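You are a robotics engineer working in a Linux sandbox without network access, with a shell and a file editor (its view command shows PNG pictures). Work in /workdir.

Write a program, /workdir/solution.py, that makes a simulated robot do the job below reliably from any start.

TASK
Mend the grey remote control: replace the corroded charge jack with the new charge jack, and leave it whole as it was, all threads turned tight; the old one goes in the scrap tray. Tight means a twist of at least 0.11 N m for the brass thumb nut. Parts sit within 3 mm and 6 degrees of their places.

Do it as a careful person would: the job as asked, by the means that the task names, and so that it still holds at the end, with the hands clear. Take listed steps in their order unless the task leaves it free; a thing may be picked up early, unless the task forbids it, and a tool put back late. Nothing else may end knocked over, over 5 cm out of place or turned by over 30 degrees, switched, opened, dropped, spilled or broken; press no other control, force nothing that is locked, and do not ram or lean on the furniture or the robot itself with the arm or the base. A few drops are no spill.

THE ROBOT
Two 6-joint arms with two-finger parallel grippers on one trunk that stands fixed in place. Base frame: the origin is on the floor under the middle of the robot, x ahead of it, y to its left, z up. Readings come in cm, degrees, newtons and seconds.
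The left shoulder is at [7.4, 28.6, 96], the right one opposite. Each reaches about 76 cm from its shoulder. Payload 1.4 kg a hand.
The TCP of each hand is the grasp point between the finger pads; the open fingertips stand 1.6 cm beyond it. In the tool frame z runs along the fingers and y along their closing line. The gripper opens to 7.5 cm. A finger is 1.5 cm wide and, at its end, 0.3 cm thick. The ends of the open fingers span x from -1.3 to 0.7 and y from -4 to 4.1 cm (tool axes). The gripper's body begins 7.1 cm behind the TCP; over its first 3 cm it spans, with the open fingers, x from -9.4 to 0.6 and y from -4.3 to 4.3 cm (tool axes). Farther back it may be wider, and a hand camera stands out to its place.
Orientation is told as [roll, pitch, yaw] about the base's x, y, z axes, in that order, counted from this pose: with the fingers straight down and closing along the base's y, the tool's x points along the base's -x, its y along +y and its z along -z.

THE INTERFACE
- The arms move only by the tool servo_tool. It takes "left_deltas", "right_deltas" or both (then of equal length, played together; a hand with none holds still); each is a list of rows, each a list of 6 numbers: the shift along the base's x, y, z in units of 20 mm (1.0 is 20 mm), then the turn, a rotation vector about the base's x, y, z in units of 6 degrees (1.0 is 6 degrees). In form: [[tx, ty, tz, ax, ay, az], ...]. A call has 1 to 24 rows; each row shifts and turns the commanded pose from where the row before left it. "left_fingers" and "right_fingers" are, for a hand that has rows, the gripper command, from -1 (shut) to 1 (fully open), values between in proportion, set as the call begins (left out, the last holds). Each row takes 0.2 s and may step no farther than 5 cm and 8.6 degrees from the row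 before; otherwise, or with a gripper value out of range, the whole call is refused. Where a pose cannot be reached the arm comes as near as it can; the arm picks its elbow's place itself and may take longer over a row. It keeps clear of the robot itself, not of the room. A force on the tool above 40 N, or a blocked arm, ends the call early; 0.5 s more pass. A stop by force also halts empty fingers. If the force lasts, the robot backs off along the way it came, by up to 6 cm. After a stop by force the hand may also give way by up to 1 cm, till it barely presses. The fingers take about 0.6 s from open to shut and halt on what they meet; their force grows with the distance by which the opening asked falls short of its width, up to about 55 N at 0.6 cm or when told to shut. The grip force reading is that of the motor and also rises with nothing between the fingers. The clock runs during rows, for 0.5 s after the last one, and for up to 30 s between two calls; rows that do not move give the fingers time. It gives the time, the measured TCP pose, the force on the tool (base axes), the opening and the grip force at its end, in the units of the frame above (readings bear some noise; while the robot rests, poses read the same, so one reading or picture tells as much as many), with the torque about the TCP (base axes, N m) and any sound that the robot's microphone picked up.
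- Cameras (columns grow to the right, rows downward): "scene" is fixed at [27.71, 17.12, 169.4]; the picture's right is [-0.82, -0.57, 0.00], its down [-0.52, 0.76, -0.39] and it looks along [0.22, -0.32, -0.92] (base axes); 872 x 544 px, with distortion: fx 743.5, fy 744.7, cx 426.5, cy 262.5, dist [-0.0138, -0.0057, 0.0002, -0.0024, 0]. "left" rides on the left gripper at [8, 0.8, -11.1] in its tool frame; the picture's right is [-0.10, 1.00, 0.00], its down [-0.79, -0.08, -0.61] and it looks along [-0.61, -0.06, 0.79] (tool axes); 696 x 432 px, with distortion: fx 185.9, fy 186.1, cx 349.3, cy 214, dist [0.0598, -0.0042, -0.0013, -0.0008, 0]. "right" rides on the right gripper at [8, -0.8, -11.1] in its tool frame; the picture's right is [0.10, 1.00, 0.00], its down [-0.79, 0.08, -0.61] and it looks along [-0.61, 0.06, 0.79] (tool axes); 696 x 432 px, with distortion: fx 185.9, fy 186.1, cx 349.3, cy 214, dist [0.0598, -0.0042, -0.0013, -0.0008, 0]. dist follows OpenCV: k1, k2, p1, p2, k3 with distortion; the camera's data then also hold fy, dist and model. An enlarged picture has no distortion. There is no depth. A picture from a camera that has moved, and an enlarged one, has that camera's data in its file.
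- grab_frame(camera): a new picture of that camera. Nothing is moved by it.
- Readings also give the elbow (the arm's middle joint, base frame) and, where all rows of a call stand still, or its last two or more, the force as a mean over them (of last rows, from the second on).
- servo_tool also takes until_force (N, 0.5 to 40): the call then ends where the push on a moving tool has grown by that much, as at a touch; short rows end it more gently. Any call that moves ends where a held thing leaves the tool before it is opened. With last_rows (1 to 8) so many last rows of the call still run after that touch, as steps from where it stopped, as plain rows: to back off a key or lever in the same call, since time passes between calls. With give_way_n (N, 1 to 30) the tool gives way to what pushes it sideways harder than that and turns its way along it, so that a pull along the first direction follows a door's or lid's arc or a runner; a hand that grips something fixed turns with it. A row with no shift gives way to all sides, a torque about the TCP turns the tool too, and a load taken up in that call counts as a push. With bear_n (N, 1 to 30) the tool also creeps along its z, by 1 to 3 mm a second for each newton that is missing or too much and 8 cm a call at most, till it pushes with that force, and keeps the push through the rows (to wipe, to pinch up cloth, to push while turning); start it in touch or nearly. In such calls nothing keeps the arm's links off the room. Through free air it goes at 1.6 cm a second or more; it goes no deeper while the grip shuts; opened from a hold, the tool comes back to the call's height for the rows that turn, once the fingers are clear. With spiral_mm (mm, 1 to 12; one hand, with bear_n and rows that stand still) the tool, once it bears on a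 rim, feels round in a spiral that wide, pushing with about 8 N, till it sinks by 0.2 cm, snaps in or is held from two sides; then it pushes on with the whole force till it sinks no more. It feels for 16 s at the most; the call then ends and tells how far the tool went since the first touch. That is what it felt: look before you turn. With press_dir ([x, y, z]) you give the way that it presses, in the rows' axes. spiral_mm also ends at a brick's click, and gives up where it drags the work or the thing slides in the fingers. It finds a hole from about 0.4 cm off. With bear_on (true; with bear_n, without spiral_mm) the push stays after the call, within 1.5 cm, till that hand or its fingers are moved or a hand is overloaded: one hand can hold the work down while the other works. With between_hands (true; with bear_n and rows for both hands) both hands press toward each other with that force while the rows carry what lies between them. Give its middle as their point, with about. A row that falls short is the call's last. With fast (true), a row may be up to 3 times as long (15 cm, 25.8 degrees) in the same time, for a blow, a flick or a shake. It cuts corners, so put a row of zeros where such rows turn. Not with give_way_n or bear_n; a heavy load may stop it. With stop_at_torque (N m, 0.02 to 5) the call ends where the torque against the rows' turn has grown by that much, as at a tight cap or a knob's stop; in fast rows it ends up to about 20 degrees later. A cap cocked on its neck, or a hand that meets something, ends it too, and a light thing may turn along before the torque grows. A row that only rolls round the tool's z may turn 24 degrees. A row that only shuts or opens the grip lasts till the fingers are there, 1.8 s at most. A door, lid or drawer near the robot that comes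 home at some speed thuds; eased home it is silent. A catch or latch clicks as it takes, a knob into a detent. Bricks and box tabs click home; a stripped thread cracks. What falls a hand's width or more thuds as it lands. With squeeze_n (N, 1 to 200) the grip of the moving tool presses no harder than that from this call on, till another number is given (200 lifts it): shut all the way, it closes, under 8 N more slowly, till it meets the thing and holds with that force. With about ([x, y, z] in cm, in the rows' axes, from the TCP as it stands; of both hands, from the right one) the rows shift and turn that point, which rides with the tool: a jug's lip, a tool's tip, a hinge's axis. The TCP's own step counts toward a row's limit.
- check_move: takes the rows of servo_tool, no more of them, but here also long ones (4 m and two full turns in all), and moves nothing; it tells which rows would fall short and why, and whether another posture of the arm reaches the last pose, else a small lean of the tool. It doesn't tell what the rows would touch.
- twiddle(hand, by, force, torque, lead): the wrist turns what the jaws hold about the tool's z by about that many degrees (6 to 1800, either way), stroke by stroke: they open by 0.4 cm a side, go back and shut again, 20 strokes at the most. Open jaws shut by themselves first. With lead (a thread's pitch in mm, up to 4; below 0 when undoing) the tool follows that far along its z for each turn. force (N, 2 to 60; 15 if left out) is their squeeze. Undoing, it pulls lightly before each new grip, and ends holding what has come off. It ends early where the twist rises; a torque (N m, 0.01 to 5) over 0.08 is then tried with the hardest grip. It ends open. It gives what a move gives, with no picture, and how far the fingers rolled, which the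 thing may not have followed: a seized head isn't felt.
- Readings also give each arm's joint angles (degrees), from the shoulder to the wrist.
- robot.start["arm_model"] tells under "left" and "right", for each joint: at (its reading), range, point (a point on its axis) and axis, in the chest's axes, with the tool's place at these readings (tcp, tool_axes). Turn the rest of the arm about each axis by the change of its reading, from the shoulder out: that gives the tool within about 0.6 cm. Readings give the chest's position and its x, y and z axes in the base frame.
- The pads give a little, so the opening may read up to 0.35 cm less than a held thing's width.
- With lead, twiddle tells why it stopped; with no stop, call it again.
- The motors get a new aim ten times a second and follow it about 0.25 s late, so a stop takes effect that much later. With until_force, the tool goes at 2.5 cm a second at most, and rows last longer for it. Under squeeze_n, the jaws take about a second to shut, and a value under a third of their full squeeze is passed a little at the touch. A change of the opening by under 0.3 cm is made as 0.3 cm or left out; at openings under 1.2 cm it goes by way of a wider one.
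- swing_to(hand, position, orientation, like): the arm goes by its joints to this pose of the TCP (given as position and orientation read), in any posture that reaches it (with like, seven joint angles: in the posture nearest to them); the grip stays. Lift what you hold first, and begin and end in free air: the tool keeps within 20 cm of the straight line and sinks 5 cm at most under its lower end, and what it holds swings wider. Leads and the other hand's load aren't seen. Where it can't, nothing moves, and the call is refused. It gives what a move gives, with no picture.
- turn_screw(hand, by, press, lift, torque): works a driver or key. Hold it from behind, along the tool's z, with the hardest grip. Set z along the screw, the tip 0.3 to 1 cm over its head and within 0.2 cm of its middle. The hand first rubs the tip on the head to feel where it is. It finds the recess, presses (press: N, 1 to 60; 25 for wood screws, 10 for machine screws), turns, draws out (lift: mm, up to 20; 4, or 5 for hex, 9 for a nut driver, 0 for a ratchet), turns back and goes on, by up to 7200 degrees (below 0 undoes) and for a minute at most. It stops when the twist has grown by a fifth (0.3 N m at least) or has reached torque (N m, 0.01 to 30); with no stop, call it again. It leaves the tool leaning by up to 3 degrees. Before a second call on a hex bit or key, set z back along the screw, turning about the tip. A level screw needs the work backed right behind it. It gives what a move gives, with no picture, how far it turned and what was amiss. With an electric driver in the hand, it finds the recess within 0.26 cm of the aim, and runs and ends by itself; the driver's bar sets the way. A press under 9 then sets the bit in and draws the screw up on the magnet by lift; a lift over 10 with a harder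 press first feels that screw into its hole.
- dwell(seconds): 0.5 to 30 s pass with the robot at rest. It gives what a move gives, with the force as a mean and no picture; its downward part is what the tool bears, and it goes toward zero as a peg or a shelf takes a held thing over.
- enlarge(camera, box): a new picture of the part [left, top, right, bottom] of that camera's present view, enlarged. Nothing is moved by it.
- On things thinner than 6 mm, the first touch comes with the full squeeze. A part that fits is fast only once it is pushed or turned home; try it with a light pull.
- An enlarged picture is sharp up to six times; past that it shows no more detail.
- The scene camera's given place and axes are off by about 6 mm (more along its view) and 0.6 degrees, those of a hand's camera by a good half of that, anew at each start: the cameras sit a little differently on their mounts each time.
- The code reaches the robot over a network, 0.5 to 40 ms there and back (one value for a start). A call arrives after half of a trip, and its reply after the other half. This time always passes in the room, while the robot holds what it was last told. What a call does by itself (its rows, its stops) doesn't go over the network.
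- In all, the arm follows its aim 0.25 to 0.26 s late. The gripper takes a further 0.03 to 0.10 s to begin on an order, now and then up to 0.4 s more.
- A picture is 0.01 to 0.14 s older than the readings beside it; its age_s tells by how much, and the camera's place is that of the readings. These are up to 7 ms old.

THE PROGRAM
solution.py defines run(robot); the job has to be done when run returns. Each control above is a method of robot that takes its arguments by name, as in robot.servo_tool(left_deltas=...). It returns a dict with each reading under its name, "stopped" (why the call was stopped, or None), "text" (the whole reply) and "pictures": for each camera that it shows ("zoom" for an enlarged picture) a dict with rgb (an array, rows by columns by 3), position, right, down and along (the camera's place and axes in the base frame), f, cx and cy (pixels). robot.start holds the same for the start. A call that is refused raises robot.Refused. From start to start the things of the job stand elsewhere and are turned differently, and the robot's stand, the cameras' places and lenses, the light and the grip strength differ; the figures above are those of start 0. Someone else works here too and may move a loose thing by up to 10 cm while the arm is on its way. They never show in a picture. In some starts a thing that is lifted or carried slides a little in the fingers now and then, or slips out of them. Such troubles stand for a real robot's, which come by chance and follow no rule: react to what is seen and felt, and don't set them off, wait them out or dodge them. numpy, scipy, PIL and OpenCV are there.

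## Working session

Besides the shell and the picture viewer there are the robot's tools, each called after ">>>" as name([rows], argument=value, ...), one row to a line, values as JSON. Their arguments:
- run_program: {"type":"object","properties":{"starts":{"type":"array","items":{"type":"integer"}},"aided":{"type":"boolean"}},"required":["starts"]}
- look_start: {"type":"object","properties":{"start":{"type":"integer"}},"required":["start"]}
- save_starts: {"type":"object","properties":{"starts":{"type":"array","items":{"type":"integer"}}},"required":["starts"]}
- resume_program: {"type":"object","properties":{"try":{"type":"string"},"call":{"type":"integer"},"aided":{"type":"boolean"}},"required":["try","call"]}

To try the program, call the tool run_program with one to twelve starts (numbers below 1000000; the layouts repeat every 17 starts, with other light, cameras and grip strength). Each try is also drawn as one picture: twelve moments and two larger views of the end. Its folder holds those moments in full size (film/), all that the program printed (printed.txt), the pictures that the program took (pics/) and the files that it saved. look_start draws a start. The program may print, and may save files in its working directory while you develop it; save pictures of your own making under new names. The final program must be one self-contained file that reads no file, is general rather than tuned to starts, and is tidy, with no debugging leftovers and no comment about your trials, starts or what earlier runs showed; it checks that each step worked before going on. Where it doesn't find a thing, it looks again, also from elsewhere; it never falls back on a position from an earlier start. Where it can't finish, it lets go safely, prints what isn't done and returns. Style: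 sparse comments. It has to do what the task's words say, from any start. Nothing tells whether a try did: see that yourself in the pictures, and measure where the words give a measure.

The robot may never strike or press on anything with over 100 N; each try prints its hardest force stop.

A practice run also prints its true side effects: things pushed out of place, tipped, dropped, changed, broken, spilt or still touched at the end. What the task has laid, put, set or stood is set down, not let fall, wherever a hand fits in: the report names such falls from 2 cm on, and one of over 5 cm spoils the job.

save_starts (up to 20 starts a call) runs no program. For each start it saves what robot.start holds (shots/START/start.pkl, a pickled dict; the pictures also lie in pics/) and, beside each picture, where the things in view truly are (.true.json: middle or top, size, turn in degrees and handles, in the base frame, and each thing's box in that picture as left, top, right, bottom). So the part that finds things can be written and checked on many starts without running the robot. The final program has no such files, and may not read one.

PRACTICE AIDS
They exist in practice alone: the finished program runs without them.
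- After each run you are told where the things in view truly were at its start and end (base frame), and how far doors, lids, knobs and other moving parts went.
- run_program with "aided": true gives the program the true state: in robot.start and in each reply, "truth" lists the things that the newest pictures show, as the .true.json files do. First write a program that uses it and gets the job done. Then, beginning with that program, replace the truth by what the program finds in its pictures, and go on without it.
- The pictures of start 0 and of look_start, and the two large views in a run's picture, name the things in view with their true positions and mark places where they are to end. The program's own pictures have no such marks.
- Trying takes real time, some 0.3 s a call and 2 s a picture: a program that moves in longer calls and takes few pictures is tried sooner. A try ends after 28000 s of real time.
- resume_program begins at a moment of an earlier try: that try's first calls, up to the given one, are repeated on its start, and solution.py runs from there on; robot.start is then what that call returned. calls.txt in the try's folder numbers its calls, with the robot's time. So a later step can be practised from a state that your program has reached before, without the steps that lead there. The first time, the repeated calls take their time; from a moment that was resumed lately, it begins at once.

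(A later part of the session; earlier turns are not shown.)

>>> run_program(starts=[3,9,15,13,14,16,1,2,5,21,24,25], aided=true)

```text
start 3: the program ran to its end; ended at 1296 s after 880 calls; force stops 0; side effects: none; picture: runs/046_start3/film.png
truly, at the start (base frame, cm): yellow battery pack middle [46.9, 2.9, 81.5], turned -90.0 degrees; red pack clamp middle [46.9, -3.3, 82.4], turned -90.0 degrees; new charge jack middle [46.5, 12.6, 75.9], turned 34.0 degrees; brass thumb nut middle [46.9, -5.4, 83.2], turned -90.0 degrees; scrap tray top [52.0, 20.2, 75.6], turned -13.0 degrees; grey remote control middle [52.9, -1.2, 79.4], turned -90.0 degrees; scrap tray middle [52.0, 20.2, 76.1], turned -13.0 degrees; repair board middle [52.5, -3.2, 76.2], turned -90.0 degrees
truly, at the end (base frame, cm): yellow battery pack middle [46.8, 2.8, 81.5], turned -90.0 degrees; red pack clamp middle [46.7, -3.5, 82.4], turned -90.0 degrees; new charge jack middle [46.8, 6.8, 79.2], turned -90.0 degrees; brass thumb nut middle [46.7, -5.5, 83.2], turned -9.0 degrees; corroded charge jack middle [52.0, 20.2, 76.3], turned -90.0 degrees; scrap tray top [52.0, 20.2, 75.6], turned -14.0 degrees; grey remote control middle [52.8, -1.4, 79.4], turned -90.0 degrees; repair board middle [52.4, -3.2, 76.2], turned -90.0 degrees; scrap tray middle [52.0, 20.2, 76.1], turned -14.0 degrees; repair leaflet middle [82.0, 1.0, 87.3], turned -88.0 degrees; brown carton right bottom flap middle [60.3, 54.5, 74.4], turned to -0.0 degrees (shut 90.0, open 0.0); brown carton back bottom flap middle [59.9, 57.5, 75.1], turned to 0.0 degrees (shut 90.0, open 0.0); brown carton right wall middle [68.0, 54.5, 74.4], turned to 2.0 degrees (shut 90.0, open 0.0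); brown carton back wall middle [68.0, 57.5, 75.1], turned to 178.0 degrees (shut 90.0, open 0.0)
truly, parts that move: brown carton right bottom flap turns from 90 (shut) to 0 (open) degrees: -0 at the start, -0 to -0 on the way, -0 at the end; brown carton back bottom flap turns from 90 (shut) to 0 (open) degrees: 0 at the start, 0 to 0 on the way, 0 at the end; brown carton right wall turns from 90 (shut) to 0 (open) degrees: 2 at the start, 2 to 2 on the way, 2 at the end; brown carton back wall turns from 90 (shut) to 0 (open) degrees: 178 at the start, 178 to 178 on the way, 178 at the end; brown carton right top flap turns from 90 (shut) to 0 (open) degrees: -0 at the start, -0 to -0 on the way, -0 at the end
0@0 1@22 2@138 3@162 4@204 5@266 6@309 [313 the battery pack has moved] 7@358 [395 the pack clamp is not seated] 8@434 [580 the thumb nut is not down on the clamp] [675 the right arm stopped: stopped in row 15 (right hand): the held thing left the tool; the commanded pose is now the measured one] [773 the thumb nut is not down on the clamp] [880 the thumb nut is not down on the clamp] GAVE UP real 1572s

start 9: the program ran to its end; ended at 321 s after 210 calls; force stops 0; side effects: none; picture: runs/046_start9/film.png
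truly, at the start (base frame, cm): yellow battery pack middle [41.9, 8.0, 81.5], turned -90.0 degrees; red pack clamp middle [41.9, 1.7, 82.4], turned -90.0 degrees; new charge jack middle [36.9, 10.7, 75.9], turned -84.0 degrees; brass thumb nut middle [41.9, -0.4, 83.2], turned -90.0 degrees; scrap tray top [44.9, 26.5, 75.6], turned 45.0 degrees; grey remote control middle [47.9, 3.8, 79.4], turned -90.0 degrees; scrap tray middle [44.9, 26.5, 76.1], turned 45.0 degrees; repair board middle [47.5, 1.8, 76.2], turned -90.0 degrees
truly, at the end (base frame, cm): yellow battery pack middle [41.8, 7.8, 81.5], turned -90.0 degrees; red pack clamp middle [41.7, 1.6, 82.4], turned -88.0 degrees; new charge jack middle [36.9, 10.7, 75.9], turned -84.0 degrees; brass thumb nut middle [45.6, -15.9, 75.9], turned 144.0 degrees; scrap tray top [44.9, 26.5, 75.6], turned 45.0 degrees; grey remote control middle [47.9, 3.7, 79.4], turned -90.0 degrees; repair board middle [47.5, 1.8, 76.2], turned -90.0 degrees; scrap tray middle [44.9, 26.5, 76.1], turned 45.0 degrees; repair leaflet middle [76.9, -0.5, 87.3], turned -87.0 degrees; brown carton right bottom flap middle [55.2, 59.5, 74.4], turned to -0.0 degrees (shut 90.0, open 0.0); brown carton back bottom flap middle [54.8, 62.5, 75.1], turned to 0.0 degrees (shut 90.0, open 0.0); red tape gun middle [67.3, 40.9, 76.9], turned 2.0 degrees
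truly, parts that move: brown carton right bottom flap turns from 90 (shut) to 0 (open) degrees: -0 at the start, -0 to -0 on the way, -0 at the end; brown carton back bottom flap turns from 90 (shut) to 0 (open) degrees: 0 at the start, 0 to 0 on the way, 0 at the end
0@0 1@21 2@144 [170 the pack clamp does not lift] [188 the fingers missed the pack clamp] [199 the fingers missed the pack clamp] [210 the fingers missed the pack clamp] GAVE UP real 421s

start 15: the program ran to its end; ended at 425 s after 256 calls; force stops 0; side effects: none; picture: runs/046_start15/film.png
truly, at the start (base frame, cm): yellow battery pack middle [36.9, -7.1, 81.5], turned -90.0 degrees; red pack clamp middle [36.9, -13.3, 82.4], turned -90.0 degrees; new charge jack middle [31.1, -12.3, 75.9], turned 162.0 degrees; brass thumb nut middle [36.9, -15.4, 83.2], turned -90.0 degrees; scrap tray top [47.0, 8.3, 75.6], turned -90.0 degrees; grey remote control middle [42.9, -11.2, 79.4], turned -90.0 degrees; repair board middle [42.5, -13.2, 76.2], turned -90.0 degrees; scrap tray middle [47.0, 8.3, 76.1], turned -90.0 degrees
truly, at the end (base frame, cm): yellow battery pack middle [29.8, 9.0, 76.6], turned -89.0 degrees; red pack clamp middle [32.6, -32.5, 76.1], turned -90.0 degrees; new charge jack middle [31.1, -12.3, 75.9], turned 162.0 degrees; brass thumb nut middle [40.8, -30.6, 75.9], turned -97.0 degrees; corroded charge jack middle [46.9, 7.7, 76.3], turned -90.0 degrees; scrap tray top [47.0, 8.3, 75.6], turned -90.0 degrees; grey remote control middle [42.8, -11.0, 79.4], turned -90.0 degrees; repair board middle [42.5, -13.2, 76.2], turned -90.0 degrees; scrap tray middle [47.0, 8.3, 76.1], turned -90.0 degrees; orange t-shirt middle [60.7, -57.6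, 77.7], its own corners (two of the hem, then the upper outer ends) [[62.7, -63.1, 74.3], [59.0, -57.7, 74.1], [62.5, -48.4, 74.1], [65.7, -55.5, 74.1]], the middle of its top edge [62.4, -53.7, 79.3], 17% lying open; repair leaflet middle [74.3, -15.1, 87.3], turned -98.0 degrees
truly, parts that move: brown carton right bottom flap turns from 90 (shut) to 0 (open) degrees: -0 at the start, -0 to -0 on the way, -0 at the end; brown carton back bottom flap turns from 90 (shut) to 0 (open) degrees: 0 at the start, 0 to 0 on the way, 0 at the end; brown carton right wall turns from 90 (shut) to 0 (open) degrees: 2 at the start, 2 to 2 on the way, 2 at the end; brown carton back wall turns from 90 (shut) to 0 (open) degrees: 178 at the start, 178 to 178 on the way, 178 at the end; brown carton front bottom flap turns from 90 (shut) to 0 (open) degrees: 0 at the start, 0 to 0 on the way, 0 at the end; brown carton left bottom flap turns from 90 (shut) to 0 (open) degrees: 0 at the start, 0 to 0 on the way, 0 at the end; brown carton right top flap turns from 90 (shut) to 0 (open) degrees: -0 at the start, -0 to -0 on the way, -0 at the end
0@0 1@21 2@129 3@154 4@198 5@237 [241 the left arm stopped: left hand out of reach, approached as far as the arm can] [246 the left arm stopped: left hand out of reach, approached as far as the arm can] [251 the left arm stopped: left hand out of reach, approached as far as the arm can] [256 the left arm stopped: left hand out of reach, approached as far as the arm can] GAVE UP real 592s

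start 13: the program ran to its end; ended at 1121 s after 737 calls; force stops 0; side effects: none; picture: runs/046_start13/film.png
truly, at the start (base frame, cm): yellow battery pack middle [36.9, -7.0, 81.5], turned -90.0 degrees; red pack clamp middle [36.9, -13.3, 82.4], turned -90.0 degrees; new charge jack middle [38.8, 5.7, 75.9], turned 141.0 degrees; brass thumb nut middle [36.9, -15.4, 83.2], turned -90.0 degrees; scrap tray top [47.0, 8.3, 75.6], turned -90.0 degrees; grey remote control middle [42.9, -11.2, 79.4], turned -90.0 degrees; repair board middle [42.5, -13.2, 76.2], turned -90.0 degrees; scrap tray middle [47.0, 8.3, 76.1], turned -90.0 degrees
truly, at the end (base frame, cm): yellow battery pack middle [36.6, -7.2, 81.5], turned -90.0 degrees; red pack clamp middle [36.6, -13.5, 82.4], turned -92.0 degrees; new charge jack middle [36.6, -3.3, 79.2], turned -90.0 degrees; brass thumb nut middle [36.6, -15.6, 83.2], turned -29.0 degrees; corroded charge jack middle [46.8, 7.6, 76.3], turned -90.0 degrees; scrap tray top [46.9, 8.3, 75.6], turned -90.0 degrees; grey remote control middle [42.6, -11.4, 79.4], turned -90.0 degrees; repair board middle [42.3, -13.2, 76.2], turned -90.0 degrees; scrap tray middle [46.9, 8.3, 76.1], turned -90.0 degrees; brown carton right bottom flap middle [50.2, 44.5, 74.4], turned to -0.0 degrees (shut 90.0, open 0.0); brown carton back bottom flap middle [49.8, 47.5, 75.1], turned to 0.0 degrees (shut 90.0, open 0.0); repair leaflet middle [74.9, -8.8, 87.3], turned -79.0 degrees; brown carton right wall middle [58.0, 44.5, 74.4], turned to 2.0 degrees (shut 90.0, open 0.0); brown carton back wall middle [58.0, 47.5, 75.1], turned to 178.0 degrees (shut 90.0, open 0.0); brown carton front bottom flap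 middle [49.8, 61.5, 74.2], turned to 0.0 degrees (shut 90.0, open 0.0); brown carton left bottom flap middle [50.2, 64.5, 74.8], turned to 0.0 degrees (shut 90.0, open 0.0)
truly, parts that move: brown carton right bottom flap turns from 90 (shut) to 0 (open) degrees: -0 at the start, -0 to -0 on the way, -0 at the end; brown carton back bottom flap turns from 90 (shut) to 0 (open) degrees: 0 at the start, 0 to 0 on the way, 0 at the end; brown carton right wall turns from 90 (shut) to 0 (open) degrees: 2 at the start, 2 to 2 on the way, 2 at the end; brown carton back wall turns from 90 (shut) to 0 (open) degrees: 178 at the start, 178 to 178 on the way, 178 at the end; brown carton front bottom flap turns from 90 (shut) to 0 (open) degrees: 0 at the start, 0 to 0 on the way, 0 at the end; brown carton left bottom flap turns from 90 (shut) to 0 (open) degrees: 0 at the start, 0 to 0 on the way, 0 at the end
0@0 1@21 2@128 3@152 4@193 5@235 6@303 7@341 8@375 [379 the thumb nut has moved] [530 the thumb nut is not down on the clamp] [635 the thumb nut is not down on the clamp] [737 the thumb nut is not down on the clamp] GAVE UP real 1426s

start 14: the program ran to its end; ended at 1346 s after 920 calls; force stops 1, the hardest at 40 N; side effects: none; picture: runs/046_start14/film.png
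truly, at the start (base frame, cm): yellow battery pack middle [41.9, 8.0, 81.5], turned -90.0 degrees; red pack clamp middle [41.9, 1.7, 82.4], turned -90.0 degrees; new charge jack middle [37.1, 21.2, 75.9], turned 23.0 degrees; brass thumb nut middle [41.9, -0.4, 83.2], turned -90.0 degrees; scrap tray top [52.0, 23.3, 75.6], turned -90.0 degrees; scrap tray middle [52.0, 23.3, 76.1], turned -90.0 degrees; grey remote control middle [47.9, 3.8, 79.4], turned -90.0 degrees; repair board middle [47.5, 1.8, 76.2], turned -90.0 degrees; orange t-shirt middle [65.8, -42.6, 77.7], its own corners (two of the hem, then the upper outer ends) [[67.8, -48.1, 74.3], [64.1, -42.7, 74.1], [67.5, -33.3, 74.1], [70.7, -40.5, 74.1]], the middle of its top edge [67.5, -38.7, 79.3], 17% lying open
truly, at the end (base frame, cm): yellow battery pack middle [41.7, 7.9, 81.5], turned -90.0 degrees; red pack clamp middle [41.7, 1.6, 82.4], turned -90.0 degrees; new charge jack middle [41.8, 11.9, 79.2], turned -91.0 degrees; brass thumb nut middle [41.7, -0.4, 83.2], turned 179.0 degrees; corroded charge jack middle [51.9, 22.6, 76.3], turned -90.0 degrees; scrap tray top [51.9, 23.4, 75.6], turned -90.0 degrees; grey remote control middle [47.7, 3.7, 79.4], turned -90.0 degrees; repair board middle [47.3, 1.9, 76.2], turned -90.0 degrees; scrap tray middle [51.9, 23.4, 76.1], turned -90.0 degrees; repair leaflet middle [78.1, 1.9, 87.3], turned -94.0 degrees; brown carton right bottom flap middle [55.2, 59.5, 74.4], turned to -0.0 degrees (shut 90.0, open 0.0); brown carton back bottom flap middle [54.8, 62.5, 75.1], turned to 0.0 degrees (shut 90.0, open 0.0)
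truly, parts that move: brown carton right bottom flap turns from 90 (shut) to 0 (open) degrees: -0 at the start, -0 to -0 on the way, -0 at the end; brown carton back bottom flap turns from 90 (shut) to 0 (open) degrees: 0 at the start, 0 to 0 on the way, 0 at the end; brown carton right wall turns from 90 (shut) to 0 (open) degrees: 2 at the start, 2 to 2 on the way, 2 at the end; brown carton back wall turns from 90 (shut) to 0 (open) degrees: 178 at the start, 178 to 178 on the way, 178 at the end; brown carton right top flap turns from 90 (shut) to 0 (open) degrees: -0 at the start, -0 to -0 on the way, -0 at the end
0@0 1@21 2@150 3@180 4@221 5@260 6@303 [333 the left arm stopped: stopped in row 4 (left hand): the force on the tool passed its limit at 40 N (the readings are from after the stop); the commanded pose is now the measured one] 7@394 [400 the pack clamp has moved] [461 the pack clamp is not seated] 8@499 [647 the thumb nut is not down on the clamp] [751 the thumb nut is not down on the clamp] [854 the thumb nut is not down on the clamp] [920 the thumb nut was not found] GAVE UP real 1690s

start 16: the program ran to its end; ended at 1033 s after 678 calls; force stops 1, the hardest at 40 N; side effects: none; picture: runs/046_start16/film.png
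truly, at the start (base frame, cm): yellow battery pack middle [46.9, 2.9, 81.5], turned -90.0 degrees; red pack clamp middle [46.9, -3.3, 82.4], turned -90.0 degrees; new charge jack middle [41.2, 10.8, 75.9], turned -104.0 degrees; brass thumb nut middle [46.9, -5.4, 83.2], turned -90.0 degrees; scrap tray top [57.0, 18.3, 75.6], turned -90.0 degrees; grey remote control middle [52.9, -1.2, 79.4], turned -90.0 degrees; scrap tray middle [57.0, 18.3, 76.1], turned -90.0 degrees; repair board middle [52.5, -3.2, 76.2], turned -90.0 degrees
truly, at the end (base frame, cm): yellow battery pack middle [46.7, 2.8, 81.5], turned -90.0 degrees; red pack clamp middle [46.8, -3.5, 82.4], turned -91.0 degrees; new charge jack middle [46.8, 6.7, 79.2], turned -90.0 degrees; brass thumb nut middle [46.7, -5.6, 83.2], turned -46.0 degrees; corroded charge jack middle [57.0, 17.4, 76.3], turned -89.0 degrees; scrap tray top [57.0, 18.3, 75.6], turned -90.0 degrees; scrap tray middle [57.0, 18.3, 76.1], turned -90.0 degrees; brown carton right bottom flap middle [60.3, 54.5, 74.4], turned to -0.0 degrees (shut 90.0, open 0.0); brown carton back bottom flap middle [59.9, 57.5, 75.1], turned to 0.0 degrees (shut 90.0, open 0.0); brown carton right wall middle [68.0, 54.5, 74.4], turned to 2.0 degrees (shut 90.0, open 0.0)
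truly, parts that move: brown carton right bottom flap turns from 90 (shut) to 0 (open) degrees: -0 at the start, -0 to -0 on the way, -0 at the end; brown carton back bottom flap turns from 90 (shut) to 0 (open) degrees: 0 at the start, 0 to 0 on the way, 0 at the end; brown carton right wall turns from 90 (shut) to 0 (open) degrees: 2 at the start, 2 to 2 on the way, 2 at the end; brown carton back wall turns from 90 (shut) to 0 (open) degrees: 178 at the start, 178 to 178 on the way, 178 at the end; brown carton right top flap turns from 90 (shut) to 0 (open) degrees: -0 at the start, -0 to -0 on the way, -0 at the end
0@0 1@21 2@141 3@167 4@215 [238 the left arm stopped: stopped in row 4 (right hand): the force on the tool passed its limit at 40 N (the readings are from after the stop); the commanded pose is now the measured one] 5@278 6@321 7@359 8@393 [571 the thumb nut is not down on the clamp] 9@675 real 1339s

start 1: the program ran to its end; ended at 1258 s after 852 calls; force stops 0; side effects: none; picture: runs/046_start1/film.png
truly, at the start (base frame, cm): yellow battery pack middle [31.9, 2.9, 81.5], turned -90.0 degrees; red pack clamp middle [31.9, -3.3, 82.4], turned -90.0 degrees; new charge jack middle [33.0, 15.9, 75.9], turned 126.0 degrees; brass thumb nut middle [31.9, -5.4, 83.2], turned -90.0 degrees; scrap tray top [23.2, 15.8, 75.6], turned -174.0 degrees; grey remote control middle [37.9, -1.2, 79.4], turned -90.0 degrees; scrap tray middle [23.2, 15.8, 76.1], turned -174.0 degrees; repair board middle [37.5, -3.2, 76.2], turned -90.0 degrees; red tape gun middle [57.4, 35.9, 76.9], turned 2.0 degrees
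truly, at the end (base frame, cm): yellow battery pack middle [31.6, 2.7, 81.5], turned -90.0 degrees; red pack clamp middle [31.6, -3.6, 82.4], turned -90.0 degrees; new charge jack middle [31.6, 6.7, 79.2], turned -89.0 degrees; brass thumb nut middle [31.6, -5.6, 83.2], turned -18.0 degrees; corroded charge jack middle [23.1, 15.6, 76.3], turned -88.0 degrees; scrap tray top [23.1, 15.8, 75.6], turned -174.0 degrees; grey remote control middle [37.6, -1.4, 79.4], turned -90.0 degrees; repair board middle [37.3, -3.3, 76.2], turned -90.0 degrees; scrap tray middle [23.1, 15.8, 76.1], turned -174.0 degrees; brown carton right bottom flap middle [45.3, 54.5, 74.4], turned to -0.0 degrees (shut 90.0, open 0.0); brown carton back bottom flap middle [44.9, 57.5, 75.1], turned to 0.0 degrees (shut 90.0, open 0.0); repair leaflet middle [69.0, -1.9, 87.3], turned -78.0 degrees; red tape gun middle [57.4, 35.9, 76.9], turned 2.0 degrees; brown carton right wall middle [53.0, 54.5, 74.4], turned to 2.0 degrees (shut 90.0, open 0.0); brown carton back wall middle [53.0, 57.5, 75.1], turned to 178.0 degrees (shut 90.0, open 0.0); brown carton right top flap middle [60.7, 54.5, 74.4], turned to -0.0 degrees (shut 90.0, open 0.0)
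truly, parts that move: brown carton right bottom flap turns from 90 (shut) to 0 (open) degrees: -0 at the start, -0 to -0 on the way, -0 at the end; brown carton back bottom flap turns from 90 (shut) to 0 (open) degrees: 0 at the start, 0 to 0 on the way, 0 at the end; brown carton right wall turns from 90 (shut) to 0 (open) degrees: 2 at the start, 2 to 2 on the way, 2 at the end; brown carton back wall turns from 90 (shut) to 0 (open) degrees: 178 at the start, 178 to 178 on the way, 178 at the end; brown carton right top flap turns from 90 (shut) to 0 (open) degrees: -0 at the start, -0 to -0 on the way, -0 at the end; brown carton front bottom flap turns from 90 (shut) to 0 (open) degrees: 0 at the start, 0 to 0 on the way, 0 at the end
0@0 1@21 2@137 3@164 4@214 5@262 6@323 7@359 8@393 [534 the thumb nut is not down on the clamp] [641 the thumb nut is not down on the clamp] [743 the thumb nut is not down on the clamp] [852 the thumb nut is not down on the clamp] GAVE UP real 1676s

start 2: the program ran to its end; ended at 520 s after 329 calls; force stops 1, the hardest at 40 N; side effects: none; picture: runs/046_start2/film.png
truly, at the start (base frame, cm): yellow battery pack middle [36.9, 3.0, 81.5], turned -90.0 degrees; red pack clamp middle [36.9, -3.3, 82.4], turned -90.0 degrees; new charge jack middle [31.3, -0.1, 75.9], turned 54.0 degrees; brass thumb nut middle [36.9, -5.4, 83.2], turned -90.0 degrees; scrap tray top [47.0, 18.3, 75.6], turned -90.0 degrees; grey remote control middle [42.9, -1.2, 79.4], turned -90.0 degrees; scrap tray middle [47.0, 18.3, 76.1], turned -90.0 degrees; repair board middle [42.5, -3.2, 76.2], turned -90.0 degrees; orange t-shirt middle [60.8, -47.6, 77.7], its own corners (two of the hem, then the upper outer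 ends) [[62.8, -53.1, 74.3], [59.1, -47.7, 74.1], [62.5, -38.3, 74.1], [65.7, -45.5, 74.1]], the middle of its top edge [62.5, -43.7, 79.3], 17% lying open; blue lead middle [57.6, -64.5, 74.3]
truly, at the end (base frame, cm): yellow battery pack middle [29.7, 18.8, 76.6], turned -89.0 degrees; red pack clamp middle [32.5, -22.4, 76.1], turned -90.0 degrees; new charge jack middle [31.1, -9.7, 75.9], turned 62.0 degrees; brass thumb nut middle [40.5, -20.5, 75.9], turned -65.0 degrees; corroded charge jack middle [47.0, 17.5, 76.3], turned -89.0 degrees; scrap tray top [47.0, 18.4, 75.6], turned -90.0 degrees; grey remote control middle [42.9, -1.0, 79.4], turned -90.0 degrees; repair board middle [42.5, -3.1, 76.2], turned -90.0 degrees; scrap tray middle [47.0, 18.4, 76.1], turned -90.0 degrees; orange t-shirt middle [60.8, -47.6, 77.7], its own corners (two of the hem, then the upper outer ends) [[62.8, -53.1, 74.3], [59.1, -47.7, 74.1], [62.5, -38.3, 74.1], [65.7, -45.5, 74.1]], the middle of its top edge [62.5, -43.7, 79.3], 17% lying open; repair leaflet middle [75.2, -3.9, 87.3], turned -106.0 degrees; blue lead middle [57.6, -64.5, 74.3]
truly, parts that move: brown carton right bottom flap turns from 90 (shut) to 0 (open) degrees: -0 at the start, -0 to -0 on the way, -0 at the end; brown carton back bottom flap turns from 90 (shut) to 0 (open) degrees: 0 at the start, 0 to 0 on the way, 0 at the end; brown carton right wall turns from 90 (shut) to 0 (open) degrees: 2 at the start, 2 to 2 on the way, 2 at the end; brown carton back wall turns from 90 (shut) to 0 (open) degrees: 178 at the start, 178 to 178 on the way, 178 at the end; brown carton right top flap turns from 90 (shut) to 0 (open) degrees: -0 at the start, -0 to -0 on the way, -0 at the end
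0@0 1@23 2@134 3@161 4@204 [236 the left arm stopped: stopped in row 4 (right hand): the force on the tool passed its limit at 40 N (the readings are from after the stop); the commanded pose is now the measured one] 5@279 [291 the fingers missed the new jack] [303 the fingers missed the new jack] [315 the fingers missed the new jack] [329 the fingers missed the new jack] GAVE UP real 712s

start 5: the program ran to its end; ended at 481 s after 300 calls; force stops 0; side effects: none; picture: runs/046_start5/film.png
truly, at the start (base frame, cm): yellow battery pack middle [46.9, -7.0, 81.5], turned -90.0 degrees; red pack clamp middle [46.9, -13.3, 82.4], turned -90.0 degrees; new charge jack middle [41.2, -3.4, 75.9], turned -146.0 degrees; brass thumb nut middle [46.9, -15.4, 83.2], turned -90.0 degrees; scrap tray top [54.9, 10.0, 75.6], turned -103.0 degrees; grey remote control middle [52.9, -11.2, 79.4], turned -90.0 degrees; repair board middle [52.5, -13.2, 76.2], turned -90.0 degrees; scrap tray middle [54.9, 10.0, 76.1], turned -103.0 degrees
truly, at the end (base frame, cm): yellow battery pack middle [40.0, 8.7, 76.6], turned -90.0 degrees; red pack clamp middle [42.7, -32.4, 76.1], turned -90.0 degrees; new charge jack middle [41.5, -12.1, 75.9], turned -142.0 degrees; brass thumb nut middle [50.6, -30.3, 75.9], turned 49.0 degrees; corroded charge jack middle [55.1, 10.1, 76.3], turned -91.0 degrees; scrap tray top [54.9, 10.1, 75.6], turned -103.0 degrees; grey remote control middle [52.9, -11.1, 79.4], turned -90.0 degrees; repair board middle [52.5, -13.1, 76.2], turned -90.0 degrees; scrap tray middle [54.9, 10.1, 76.1], turned -103.0 degrees; repair leaflet middle [84.3, -11.3, 87.3], turned -79.0 degrees
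truly, parts that move: brown carton right bottom flap turns from 90 (shut) to 0 (open) degrees: -0 at the start, -0 to -0 on the way, -0 at the end; brown carton back bottom flap turns from 90 (shut) to 0 (open) degrees: 0 at the start, 0 to 0 on the way, 0 at the end; brown carton right wall turns from 90 (shut) to 0 (open) degrees: 2 at the start, 2 to 2 on the way, 2 at the end; brown carton back wall turns from 90 (shut) to 0 (open) degrees: 178 at the start, 178 to 178 on the way, 178 at the end; brown carton right top flap turns from 90 (shut) to 0 (open) degrees: -0 at the start, -0 to -0 on the way, -0 at the end
0@0 1@24 2@141 3@166 4@204 5@251 [262 the fingers missed the new jack] [275 the fingers missed the new jack] [288 the fingers missed the new jack] [300 the fingers missed the new jack] GAVE UP real 637s

start 21: the program ran to its end; ended at 627 s after 418 calls; force stops 0; side effects: none; picture: runs/046_start21/film.png
truly, at the start (base frame, cm): yellow battery pack middle [46.9, -7.0, 81.5], turned -90.0 degrees; red pack clamp middle [46.9, -13.3, 82.4], turned -90.0 degrees; new charge jack middle [43.5, 2.3, 75.9], turned 14.0 degrees; brass thumb nut middle [46.9, -15.4, 83.2], turned -90.0 degrees; scrap tray top [51.8, 10.2, 75.6], turned 36.0 degrees; grey remote control middle [52.9, -11.2, 79.4], turned -90.0 degrees; repair board middle [52.5, -13.2, 76.2], turned -90.0 degrees; scrap tray middle [51.8, 10.2, 76.1], turned 36.0 degrees
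truly, at the end (base frame, cm): yellow battery pack middle [43.2, 12.1, 76.6], turned -106.0 degrees; red pack clamp middle [42.9, -32.3, 76.1], turned -90.0 degrees; new charge jack middle [46.8, -2.8, 79.2], turned -90.0 degrees; brass thumb nut middle [50.8, -30.5, 75.9], turned 41.0 degrees; corroded charge jack middle [52.2, 9.3, 76.3], turned -90.0 degrees; scrap tray top [51.8, 10.3, 75.6], turned 36.0 degrees; scrap tray middle [51.8, 10.3, 76.1], turned 36.0 degrees; grey remote control middle [52.9, -10.9, 79.4], turned -90.0 degrees; repair board middle [52.5, -13.1, 76.2], turned -90.0 degrees; red tape gun middle [72.3, 25.9, 76.9], turned 2.0 degrees; brown carton right bottom flap middle [60.2, 44.5, 74.4], turned to -0.0 degrees (shut 90.0, open 0.0); brown carton back bottom flap middle [59.8, 47.5, 75.1], turned to 0.0 degrees (shut 90.0, open 0.0); brown carton right wall middle [68.0, 44.5, 74.4], turned to 2.0 degrees (shut 90.0, open 0.0)
truly, parts that move: brown carton right bottom flap turns from 90 (shut) to 0 (open) degrees: -0 at the start, -0 to -0 on the way, -0 at the end; brown carton back bottom flap turns from 90 (shut) to 0 (open) degrees: 0 at the start, 0 to 0 on the way, 0 at the end; brown carton right wall turns from 90 (shut) to 0 (open) degrees: 2 at the start, 2 to 2 on the way, 2 at the end; brown carton front bottom flap turns from 90 (shut) to 0 (open) degrees: 0 at the start, 0 to 0 on the way, 0 at the end; brown carton back wall turns from 90 (shut) to 0 (open) degrees: 178 at the start, 178 to 178 on the way, 178 at the end; brown carton right top flap turns from 90 (shut) to 0 (open) degrees: -0 at the start, -0 to -0 on the way, -0 at the end
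0@0 1@21 2@141 3@173 4@229 5@298 6@346 [361 the left arm stopped: stopped in row 9 (left hand): the held thing left the tool; the commanded pose is now the measured one] [380 the battery pack has moved] [399 the battery pack has moved] [418 the battery pack has moved] GAVE UP real 843s

start 24: the program ran to its end; ended at 880 s after 577 calls; force stops 0; side effects: none; picture: runs/046_start24/film.png
truly, at the start (base frame, cm): yellow battery pack middle [41.9, -12.1, 81.5], turned -90.0 degrees; red pack clamp middle [41.9, -18.3, 82.4], turned -90.0 degrees; new charge jack middle [44.1, -1.1, 75.9], turned 178.0 degrees; brass thumb nut middle [41.9, -20.4, 83.2], turned -90.0 degrees; scrap tray top [52.0, 3.3, 75.6], turned -90.0 degrees; grey remote control middle [47.9, -16.2, 79.4], turned -90.0 degrees; repair board middle [47.5, -18.2, 76.2], turned -90.0 degrees; scrap tray middle [52.0, 3.3, 76.1], turned -90.0 degrees
truly, at the end (base frame, cm): yellow battery pack middle [41.9, -11.9, 81.5], turned -91.0 degrees; red pack clamp middle [41.9, -18.2, 82.4], turned -91.0 degrees; new charge jack middle [42.0, -7.9, 79.2], turned -90.0 degrees; brass thumb nut middle [41.8, -20.2, 83.2], turned -7.0 degrees; corroded charge jack middle [52.3, 2.5, 76.3], turned -89.0 degrees; scrap tray top [52.0, 3.3, 75.6], turned -90.0 degrees; grey remote control middle [47.9, -16.1, 79.4], turned -91.0 degrees; repair board middle [47.5, -18.2, 76.2], turned -90.0 degrees; brown carton back bottom flap middle [54.9, 42.5, 75.1], turned to 0.0 degrees (shut 90.0, open 0.0); brown carton right bottom flap middle [55.3, 39.5, 74.4], turned to -0.0 degrees (shut 90.0, open 0.0); brown carton front bottom flap middle [54.9, 56.5, 74.2],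 turned to 0.0 degrees (shut 90.0, open 0.0); brown carton left bottom flap middle [55.3, 59.5, 74.8], turned to 0.0 degrees (shut 90.0, open 0.0); brown carton back wall middle [63.0, 42.5, 75.1], turned to 178.0 degrees (shut 90.0, open 0.0); brown carton right wall middle [63.0, 39.5, 74.4], turned to 2.0 degrees (shut 90.0, open 0.0)
truly, parts that move: brown carton right bottom flap turns from 90 (shut) to 0 (open) degrees: -0 at the start, -0 to -0 on the way, -0 at the end; brown carton back bottom flap turns from 90 (shut) to 0 (open) degrees: 0 at the start, 0 to 0 on the way, 0 at the end; brown carton front bottom flap turns from 90 (shut) to 0 (open) degrees: 0 at the start, 0 to 0 on the way, 0 at the end; brown carton left bottom flap turns from 90 (shut) to 0 (open) degrees: 0 at the start, 0 to 0 on the way, 0 at the end; brown carton back wall turns from 90 (shut) to 0 (open) degrees: 178 at the start, 178 to 178 on the way, 178 at the end; brown carton right wall turns from 90 (shut) to 0 (open) degrees: 2 at the start, 2 to 2 on the way, 2 at the end; brown carton right top flap turns from 90 (shut) to 0 (open) degrees: -0 at the start, -0 to -0 on the way, -0 at the end
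0@0 1@21 2@137 3@162 4@205 5@254 6@325 7@366 [401 the pack clamp is not seated] 8@431 9@575 real 1205s

start 25: the program ran to its end; ended at 1117 s after 740 calls; force stops 1, the hardest at 40 N; side effects: none; picture: runs/046_start25/film.png
truly, at the start (base frame, cm): yellow battery pack middle [46.9, -7.0, 81.5], turned -90.0 degrees; red pack clamp middle [46.9, -13.3, 82.4], turned -90.0 degrees; new charge jack middle [50.5, 2.2, 75.9], turned 49.0 degrees; brass thumb nut middle [46.9, -15.4, 83.2], turned -90.0 degrees; scrap tray top [57.0, 8.3, 75.6], turned -90.0 degrees; grey remote control middle [52.9, -11.2, 79.4], turned -90.0 degrees; repair board middle [52.5, -13.2, 76.2], turned -90.0 degrees; scrap tray middle [57.0, 8.3, 76.1], turned -90.0 degrees
truly, at the end (base frame, cm): yellow battery pack middle [46.7, -7.2, 81.5], turned -90.0 degrees; red pack clamp middle [46.9, -13.5, 82.4], turned -93.0 degrees; new charge jack middle [46.8, -3.2, 79.2], turned -90.0 degrees; brass thumb nut middle [46.7, -15.5, 83.2], turned 136.0 degrees; corroded charge jack middle [56.8, 7.0, 76.3], turned -70.0 degrees; scrap tray top [57.0, 8.3, 75.6], turned -90.0 degrees; grey remote control middle [52.8, -11.3, 79.4], turned -90.0 degrees; repair board middle [52.4, -13.2, 76.2], turned -90.0 degrees; brown carton right bottom flap middle [60.2, 44.5, 74.4], turned to -0.0 degrees (shut 90.0, open 0.0); brown carton back bottom flap middle [59.8, 47.5, 75.1], turned to 0.0 degrees (shut 90.0, open 0.0)
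truly, parts that move: brown carton right bottom flap turns from 90 (shut) to 0 (open) degrees: -0 at the start, -0 to -0 on the way, -0 at the end; brown carton back bottom flap turns from 90 (shut) to 0 (open) degrees: 0 at the start, 0 to 0 on the way, 0 at the end; brown carton right wall turns from 90 (shut) to 0 (open) degrees: 2 at the start, 2 to 2 on the way, 2 at the end; brown carton back wall turns from 90 (shut) to 0 (open) degrees: 178 at the start, 178 to 178 on the way, 178 at the end; brown carton right top flap turns from 90 (shut) to 0 (open) degrees: -0 at the start, -0 to -0 on the way, -0 at the end
0@0 1@22 2@145 3@173 4@217 [261 the left arm stopped: stopped in row 3 (right hand): the force on the tool passed its limit at 40 N (the readings are from after the stop); the commanded pose is now the measured one] 5@299 6@379 7@423 8@460 [621 the thumb nut is not down on the clamp] 9@738 real 1456s
```

```bash
cd /workdir && for s in 3 13 14 16 1 25 24; do echo "-- $s"; grep -E "sight thumb nut" runs/046_start$s/log.txt | tail -4 | awk '$8>5' | cut -c1-200;  grep -E "sight (pack clamp|battery pack)" runs/046_start$s/log.txt | awk '$8>3' | cut -c1-200; done
```

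```text
-- 3
842 r sight thumb nut [-0.02 0.03 7.22 -0.15 0.15 0.00] 0.62 1.00 T(-0.10 0.07 7.30 y82 t0)
880 r sight thumb nut [-0.06 0.09 7.15 0.01 0.24 -0.00] 0.52 1.00 T(-0.10 0.07 7.30 y81 t0)
358 l sight battery pack [0.06 8.23 4.90 0.15 0.35 -0.10] 0.86 1.00 T(0.00 8.27 5.00 y-0 t2)
395 r sight pack clamp [0.00 0.05 6.14 0.50 0.26 -4.52] 0.81 0.84 T(0.05 -0.12 6.33 y-4 t0)
434 r sight pack clamp [-0.10 -0.03 6.15 0.16 -0.34 0.01] 0.91 1.00 T(0.00 -0.13 6.33 y-0 t0)
-- 13
701 r sight thumb nut [-0.03 0.12 7.10 0.04 0.11 0.00] 0.62 1.00 T(0.00 0.07 7.30 y63 t0)
737 r sight thumb nut [-0.06 0.14 7.09 0.08 -0.06 0.00] 0.49 1.00 T(0.00 -0.03 7.30 y61 t0)
341 l sight battery pack [0.01 8.23 4.90 -0.05 -0.86 0.20] 0.87 1.00 T(0.00 8.27 4.90 y-0 t1)
375 r sight pack clamp [0.02 0.06 6.17 0.33 -0.29 -1.75] 0.97 1.00 T(0.03 -0.13 6.33 y-2 t0)
-- 14
920 r sight thumb nut [-0.01 0.01 7.23 0.10 0.29 0.00] 0.53 1.00 T(0.00 0.07 7.30 y-91 t0)
394 l sight battery pack [0.02 8.22 4.92 -0.00 0.19 0.54] 0.90 1.00 T(0.00 8.27 4.90 y-0 t1)
461 r sight pack clamp [0.05 0.11 6.11 0.72 -0.04 -4.78] 0.85 0.93 T(0.02 -0.12 6.33 y-5 t0)
499 r sight pack clamp [-0.02 0.03 6.20 0.21 -0.05 0.14] 0.89 1.00 T(0.00 -0.13 6.33 y-0 t0)
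-- 16
638 r sight thumb nut [-0.03 0.12 7.11 0.04 0.07 -0.00] 0.67 1.00 T(0.00 -0.03 7.30 y47 t0)
675 r sight thumb nut [-0.04 0.01 7.28 -0.03 0.44 0.00] 0.64 1.00 T(-0.10 -0.03 7.30 y44 t0)
359 l sight battery pack [0.02 8.21 4.88 -0.40 -0.54 0.20] 0.85 1.00 T(0.00 8.37 4.90 y-0 t1)
393 r sight pack clamp [0.07 0.09 6.18 0.49 -0.13 -0.32] 0.83 1.00 T(0.10 -0.03 6.33 y-0 t0)
-- 1
812 r sight thumb nut [0.01 -0.07 7.33 0.02 -0.05 0.00] 0.61 1.00 T(-0.00 -0.03 7.30 y73 t0)
852 r sight thumb nut [-0.04 0.05 7.21 0.06 -0.03 0.00] 0.43 1.00 T(0.00 -0.03 7.30 y72 t0)
359 l sight battery pack [0.00 8.25 4.89 0.09 -0.14 0.28] 0.88 1.00 T(0.00 8.37 4.90 y-0 t0)
393 r sight pack clamp [-0.05 0.00 6.21 0.09 0.14 0.15] 0.87 1.00 T(0.00 -0.03 6.33 y-0 t0)
-- 25
691 r sight thumb nut [-0.01 0.02 7.24 -0.12 -0.19 0.00] 0.67 1.00 T(0.00 -0.03 7.30 y-132 t0)
738 r sight thumb nut [-0.05 0.08 7.18 0.06 0.10 0.00] 0.58 1.00 T(-0.10 -0.03 7.30 y-134 t0)
423 l sight battery pack [0.03 8.27 4.93 0.07 -0.35 -0.05] 0.86 1.00 T(0.00 8.37 4.90 y-0 t0)
460 r sight pack clamp [0.04 0.04 6.17 0.38 -0.07 -2.39] 0.95 1.00 T(0.09 -0.03 6.33 y-3 t0)
-- 24
575 r sight thumb nut [-0.00 0.05 7.20 -0.09 0.30 0.00] 0.76 1.00 T(-0.03 -0.04 7.30 y84 t0)
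366 l sight battery pack [0.07 8.19 4.97 -0.03 -0.36 0.03] 0.92 1.00 T(-0.10 8.37 4.90 y-0 t0)
401 r sight pack clamp [0.05 0.05 6.20 0.30 0.01 -4.01] 0.90 1.00 T(-0.05 -0.02 6.33 y-4 t0)
431 r sight pack clamp [0.01 0.03 6.20 0.26 -0.11 0.02] 0.96 1.00 T(-0.10 -0.03 6.33 y-0 t0)
```

```bash
cd /workdir && python dev/show.py 046_start3,046_start13,046_start1/,046_start24 "tag=='sight' and n in (842,880,701,737,812,852,575)" 4 0.6 2>&1 | tail -3; ls runs | grep 046
```

```text
    f=open(glob.glob(f'/workdir/runs/{run}*/shots.pkl')[0],'rb')
           ~~~~~~~~~~~~~~~~~~~~~~~~~~~~~~~~~~~~~~~~~~~~^^^
IndexError: list index out of range
046_start1
046_start13
046_start14
046_start15
046_start16
046_start2
046_start21
046_start24
046_start25
046_start3
046_start5
046_start9
```

```bash
cd /workdir && sed -i "s#f=open(glob.glob(f'/workdir/runs/{run}\*/shots.pkl')\[0\],'rb')#f=open(sorted(glob.glob(f'/workdir/runs/{run}*/shots.pkl'),key=len)[0],'rb')#" dev/show.py && python dev/show.py 046_start3,046_start13,046_start1,046_start24 "tag=='sight' and n in (842,880,701,737,812,852,575)" 4 0.6 2>&1 | tail -3
```

```text
8 [737, 842, 880, 701, 737, 812, 852, 575]
```

View /tmp/k.png

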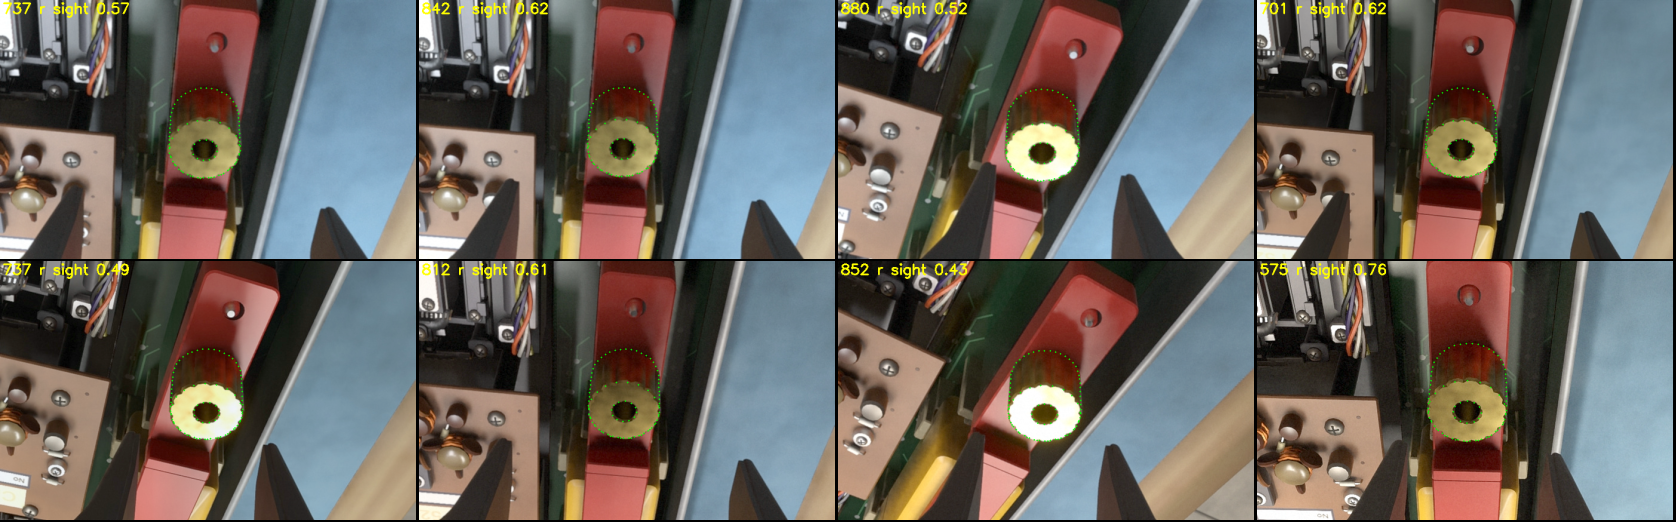

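```bash
cd /workdir && echo "--9"; awk '$1>=144 && $1<=190' runs/046_start9/log.txt | grep -v -E "nudge|anchor" | cut -c1-170; echo "--15"; awk '$1>=236 && $1<=247' runs/046_start15/log.txt | cut -c1-200; echo "--2";  awk '$1>=279 && $1<=292' runs/046_start2/log.txt | grep -v -E "nudge|anchor"| cut -c1-170; echo "--21";  awk '$1>=346 && $1<=400' runs/046_start21/log.txt | grep -v -E "nudge|anchor"| cut -c1-190
```

```text
--9
144 r sight thumb nut [3.91 -15.31 -0.15 -0.04 0.40 -0.04] 0.72 1.00 T(3.70 -15.43 0.00 y-126 t0)
146 r travel [-0.06 0.02 0.01 0.03 0.16 0.06] 
147 r fix [-0.18 0.05 0.04 -0.17 -0.17 -0.08] 0.80 298
148 r go [0.04 0.14 -0.00 0.40 0.11 0.04] 
149 r fix [0.02 -0.00 -0.00 0.06 -0.04 0.05] 0.78 272
150 r go [-0.04 0.07 -0.14 0.14 0.26 0.12] 
151 r fix [-0.00 -0.02 0.02 0.02 -0.12 0.11] 0.73 222
155 r fix [0.03 -0.02 -0.01 -0.10 0.06 -0.05] 0.73 218
158 r fix [-0.07 0.05 0.00 0.02 0.01 -0.02] 0.73 218
159 r grip 1.71 31.80 
160 r fix [0.01 -0.03 -0.01 0.07 -0.08 -0.03] 0.76 258
161 r go [0.04 0.12 0.71 0.30 -0.30 0.04] 
162 r fix [0.05 -0.04 -0.04 -0.03 0.07 0.05] 0.75 261
162 r free 0.26 1.00
164 r fix [0.04 -0.02 0.03 0.01 0.01 -0.00] 0.75 260
165 r go [0.08 -0.08 0.75 0.19 -0.20 -0.04] 
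166 r fix [-0.08 0.05 -0.04 -0.01 0.03 -0.02] 0.77 280
166 r free 0.59 1.40
169 r grip 2.80 0.10 
170 r go [0.13 0.12 0.73 0.59 -0.60 -0.01] 
174 r travel [0.05 0.13 0.68 0.66 -0.60 0.29] 
175 r fix [0.03 0.00 -0.00 -0.02 -0.07 0.01] 0.82 318
176 r go [0.12 0.17 0.49 0.74 -0.58 0.08] 
177 r fix [-0.01 -0.01 0.01 -0.04 -0.02 -0.02] 0.78 284
180 r fix [0.03 0.01 0.03 -0.02 0.05 0.02] 0.79 291
181 r go [0.18 0.21 0.44 0.61 -0.52 0.09] 
182 r fix [-0.02 -0.01 -0.01 -0.01 -0.14 0.07] 0.75 237
186 r fix [-0.02 0.03 -0.01 0.01 0.09 -0.08] 0.75 247
187 r grip 0.42 33.10 
188 r grip 3.02 0.00 
--15
236 l go [0.22 -0.09 0.57 -0.38 -0.60 0.02] 
237 l sight corroded jack [10.07 22.77 0.16 0.12 -0.82 1.34] 0.92 1.00 T(10.10 22.87 0.40 y-0 t0)
237 l choose 3.67 1.83 [-6.66 3.34 2.20 0.16 -38.03 -18.54]
238 l anchor [0.00 0.04 -0.05 -0.00 -0.00 0.00] 
240 l STOP left hand out of reach, approached as far as the arm can [1.20 -0.70 1.30] 2.88 
241 l anchor [0.07 -0.02 0.05 -0.10 -0.08 0.04] 
243 l choose 3.67 1.83 [-6.66 3.34 2.20 0.16 -38.03 -18.54]
244 l anchor [0.05 0.03 0.03 0.00 0.00 0.00] 
245 l STOP left hand out of reach, approached as far as the arm can [-0.30 -0.60 2.30] 2.88 
246 l anchor [-0.01 -0.05 0.10 -0.10 -0.08 -0.06] 
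--2
279 l sight corroded jack [10.30 22.63 0.52 0.28 -0.65 0.71] 1.00 1.00 T(10.10 22.67 0.40 y1 t0)
279 l choose 3.67 1.19 [-6.38 5.79 2.19 0.26 -38.00 -36.22]
282 l travel [0.16 -0.11 0.11 -0.14 0.20 -0.15] 
283 l sight new jack [-3.85 3.77 0.95 -0.15 -0.04 147.20] 0.00 0.08 T(-5.80 -4.53 0.00 y152 t0)
284 l go [0.02 -0.25 0.18 -0.38 0.00 -0.31] 
286 l sight new jack [-4.72 4.25 0.85 -0.19 -0.03 139.89] 0.22 0.12 T(-5.80 -4.53 0.00 y152 t0)
287 l go [0.12 -0.10 0.08 -0.12 -0.18 0.04] 
288 l sight new jack [-5.28 5.04 0.64 -0.19 0.02 149.46] 0.15 0.17 T(-5.80 -4.53 0.00 y152 t0)
290 l grip 0.00 7.90 
291 l grip 3.40 0.00 
--21
346 l go [-0.32 0.21 -1.10 0.77 0.99 -0.06] 
346 l choose 0.00 5.38 [-7.26 28.57 2.54 0.02 -22.29 -90.31]
349 l travel [0.04 0.06 0.05 -0.19 -0.48 0.17] 
350 l sight battery pack [-7.32 27.92 -0.21 0.54 -0.21 0.19] 0.97 1.00 T(-7.50 27.77 -0.00 y-0 t0)
351 l go [0.08 -0.09 0.05 -0.27 -0.39 0.14] 
352 l sight battery pack [-7.29 27.90 -0.24 0.40 -0.16 0.20] 0.95 1.00 T(-7.50 27.77 -0.00 y-0 t0)
353 l go [0.27 -0.01 -0.03 -0.20 -0.51 0.23] 
355 l sight battery pack [-7.32 27.87 -0.22 0.39 -0.21 0.19] 0.82 1.00 T(-7.50 27.77 -0.00 y-0 t0)
356 l grip 2.81 33.00 
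357 l go [-0.29 0.13 -0.44 0.29 0.55 -0.05] 
358 l load [0.01 0.00 -0.04 -0.43 0.04 -0.19] 0.89 94 [-7.03 27.75 1.75 0.14 -1.07 0.39] T(-7.20 27.67 2.00 y-0 t1)
360 l STOP stopped in row 9 (left hand): the held thing left the tool; the commanded pose is now the measured one [-0.10 -0.60 -3.30] 0.00 
366 l travel [0.22 -0.33 -0.36 7.17 9.68 0.18] 
367 l fix [-0.14 -0.14 0.06 -0.24 0.34 0.04] 0.87 404
369 l sight battery pack [-3.68 27.12 0.03 -0.03 -0.13 163.56] 0.55 0.72 T(-3.70 27.17 -0.00 y-16 t90)
371 l travel [-0.13 0.06 0.01 0.02 0.32 0.11] 
372 l fix [-0.10 0.05 -0.21 0.09 -0.37 0.10] 0.82 339
373 l moving [0.04 -0.05 0.08 -0.12 -0.12 0.04]
376 l sight battery pack [-4.00 27.04 0.09 -0.34 0.42 163.48] 0.64 1.00 T(-3.70 27.17 -0.00 y-16 t90)
376 l choose 0.54 1.82 [-4.21 26.43 3.10 -0.46 -23.34 73.66]
379 l travel [0.09 -0.06 -0.33 -0.04 0.05 0.20] 
380 l sight battery pack [-3.65 27.11 -0.28 -0.73 0.35 163.40] 0.53 1.00 T(-3.70 27.17 -0.00 y-16 t90)
385 l travel [0.70 -0.54 1.26 5.97 7.70 -0.32] 
386 l fix [0.12 0.03 0.24 -0.12 0.47 -0.13] 0.86 397
388 l moving [0.08 -0.03 -0.01 -0.15 -0.28 -0.03]
390 l sight battery pack [-3.59 26.89 0.30 -0.42 0.46 163.56] 0.60 0.93 T(-3.70 27.17 -0.00 y-16 t90)
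392 l travel [0.01 0.06 0.40 -0.01 -0.31 -0.19] 
393 l fix [0.01 0.03 -0.09 -0.14 -0.16 0.15] 0.80 326
395 l sight battery pack [-3.71 26.97 0.14 -0.56 0.74 163.55] 0.62 1.00 T(-3.70 27.17 -0.00 y-16 t90)
395 l choose 0.55 1.57 [-3.93 26.35 3.15 -0.81 -23.55 73.87]
398 l travel [-0.14 0.08 -0.34 0.18 0.37 -0.11] 
399 l sight battery pack [-3.57 27.19 -0.16 -1.03 0.86 163.34] 0.54 1.00 T(-3.70 27.17 -0.00 y-16 t90)
```

```bash
cd /workdir && python dev/show.py 046_start9 "n in (147,158,162,166,175,180,186)" 4 0.6 2>&1 | tail -3; awk '$1>=150 && $1<=187' runs/046_start9/log.txt | grep -E "nudge|anchor" | cut -c1-170; grep -n -i "reach" runs/046_start15/calls.txt | head -3; sed -n 240,242p runs/046_start15/calls.txt | cut -c1-600
```

```text
7 [147, 158, 162, 166, 175, 180, 186]
152 r nudge [-0.17 -0.03 -0.20 -0.04 0.55 -0.03] [0.00 0.20 0.00 -0.18 -0.26 0.00] [-0.02 -0.02 -0.04 -0.35 -0.04 -0.05]
153 r nudge [-0.12 0.03 -0.17 0.16 0.45 -0.05] [0.00 0.24 0.00 0.21 -0.27 0.00] [0.01 0.05 -0.01 0.17 0.09 -0.01]
154 r nudge [-0.13 0.04 -0.16 0.16 0.36 0.03] [0.00 0.20 0.00 0.00 -0.32 0.17] [-0.04 0.09 -0.16 0.14 -0.06 0.05]
156 r nudge [-0.06 -0.03 -0.16 0.09 0.45 0.29] [0.00 0.20 0.00 0.00 -0.31 0.11] [0.07 -0.05 0.09 -0.09 0.03 0.27]
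157 r nudge [-0.03 -0.04 -0.08 0.19 0.35 0.27] [0.00 0.20 0.00 0.00 -0.11 0.00] [0.04 0.16 -0.10 0.08 0.01 0.02]
173 r anchor [0.02 -0.03 0.01 0.00 -0.00 0.00] 
178 r nudge [0.01 0.09 0.30 0.37 -0.15 0.18] [0.00 -0.62 0.00 -0.26 -0.19 0.00] [-0.02 -0.29 0.08 -0.37 -0.04 0.05]
179 r nudge [-0.03 0.07 0.14 0.27 0.05 0.12] [0.00 -0.37 0.00 0.00 -0.21 0.00] [0.02 -0.21 0.01 -0.00 0.05 -0.05]
183 r nudge [0.13 0.14 0.36 0.45 -0.29 -0.05] [0.00 -0.59 0.00 -0.39 -0.18 0.00] [0.01 -0.13 -0.00 -0.20 -0.10 -0.05]
184 r nudge [0.12 0.12 0.29 0.45 -0.20 -0.02] [0.00 -0.45 0.00 -0.16 0.00 0.00] [0.03 -0.06 -0.03 0.01 0.07 0.05]
185 r nudge [0.06 0.03 -0.03 0.16 0.10 -0.07] [0.00 -0.37 0.00 -0.16 0.00 0.00] [0.03 -0.40 -0.02 0.01 -0.03 -0.01]
240 409.4 s servo_tool
241 410.1 s swing_to
242 410.9 s servo_tool
```

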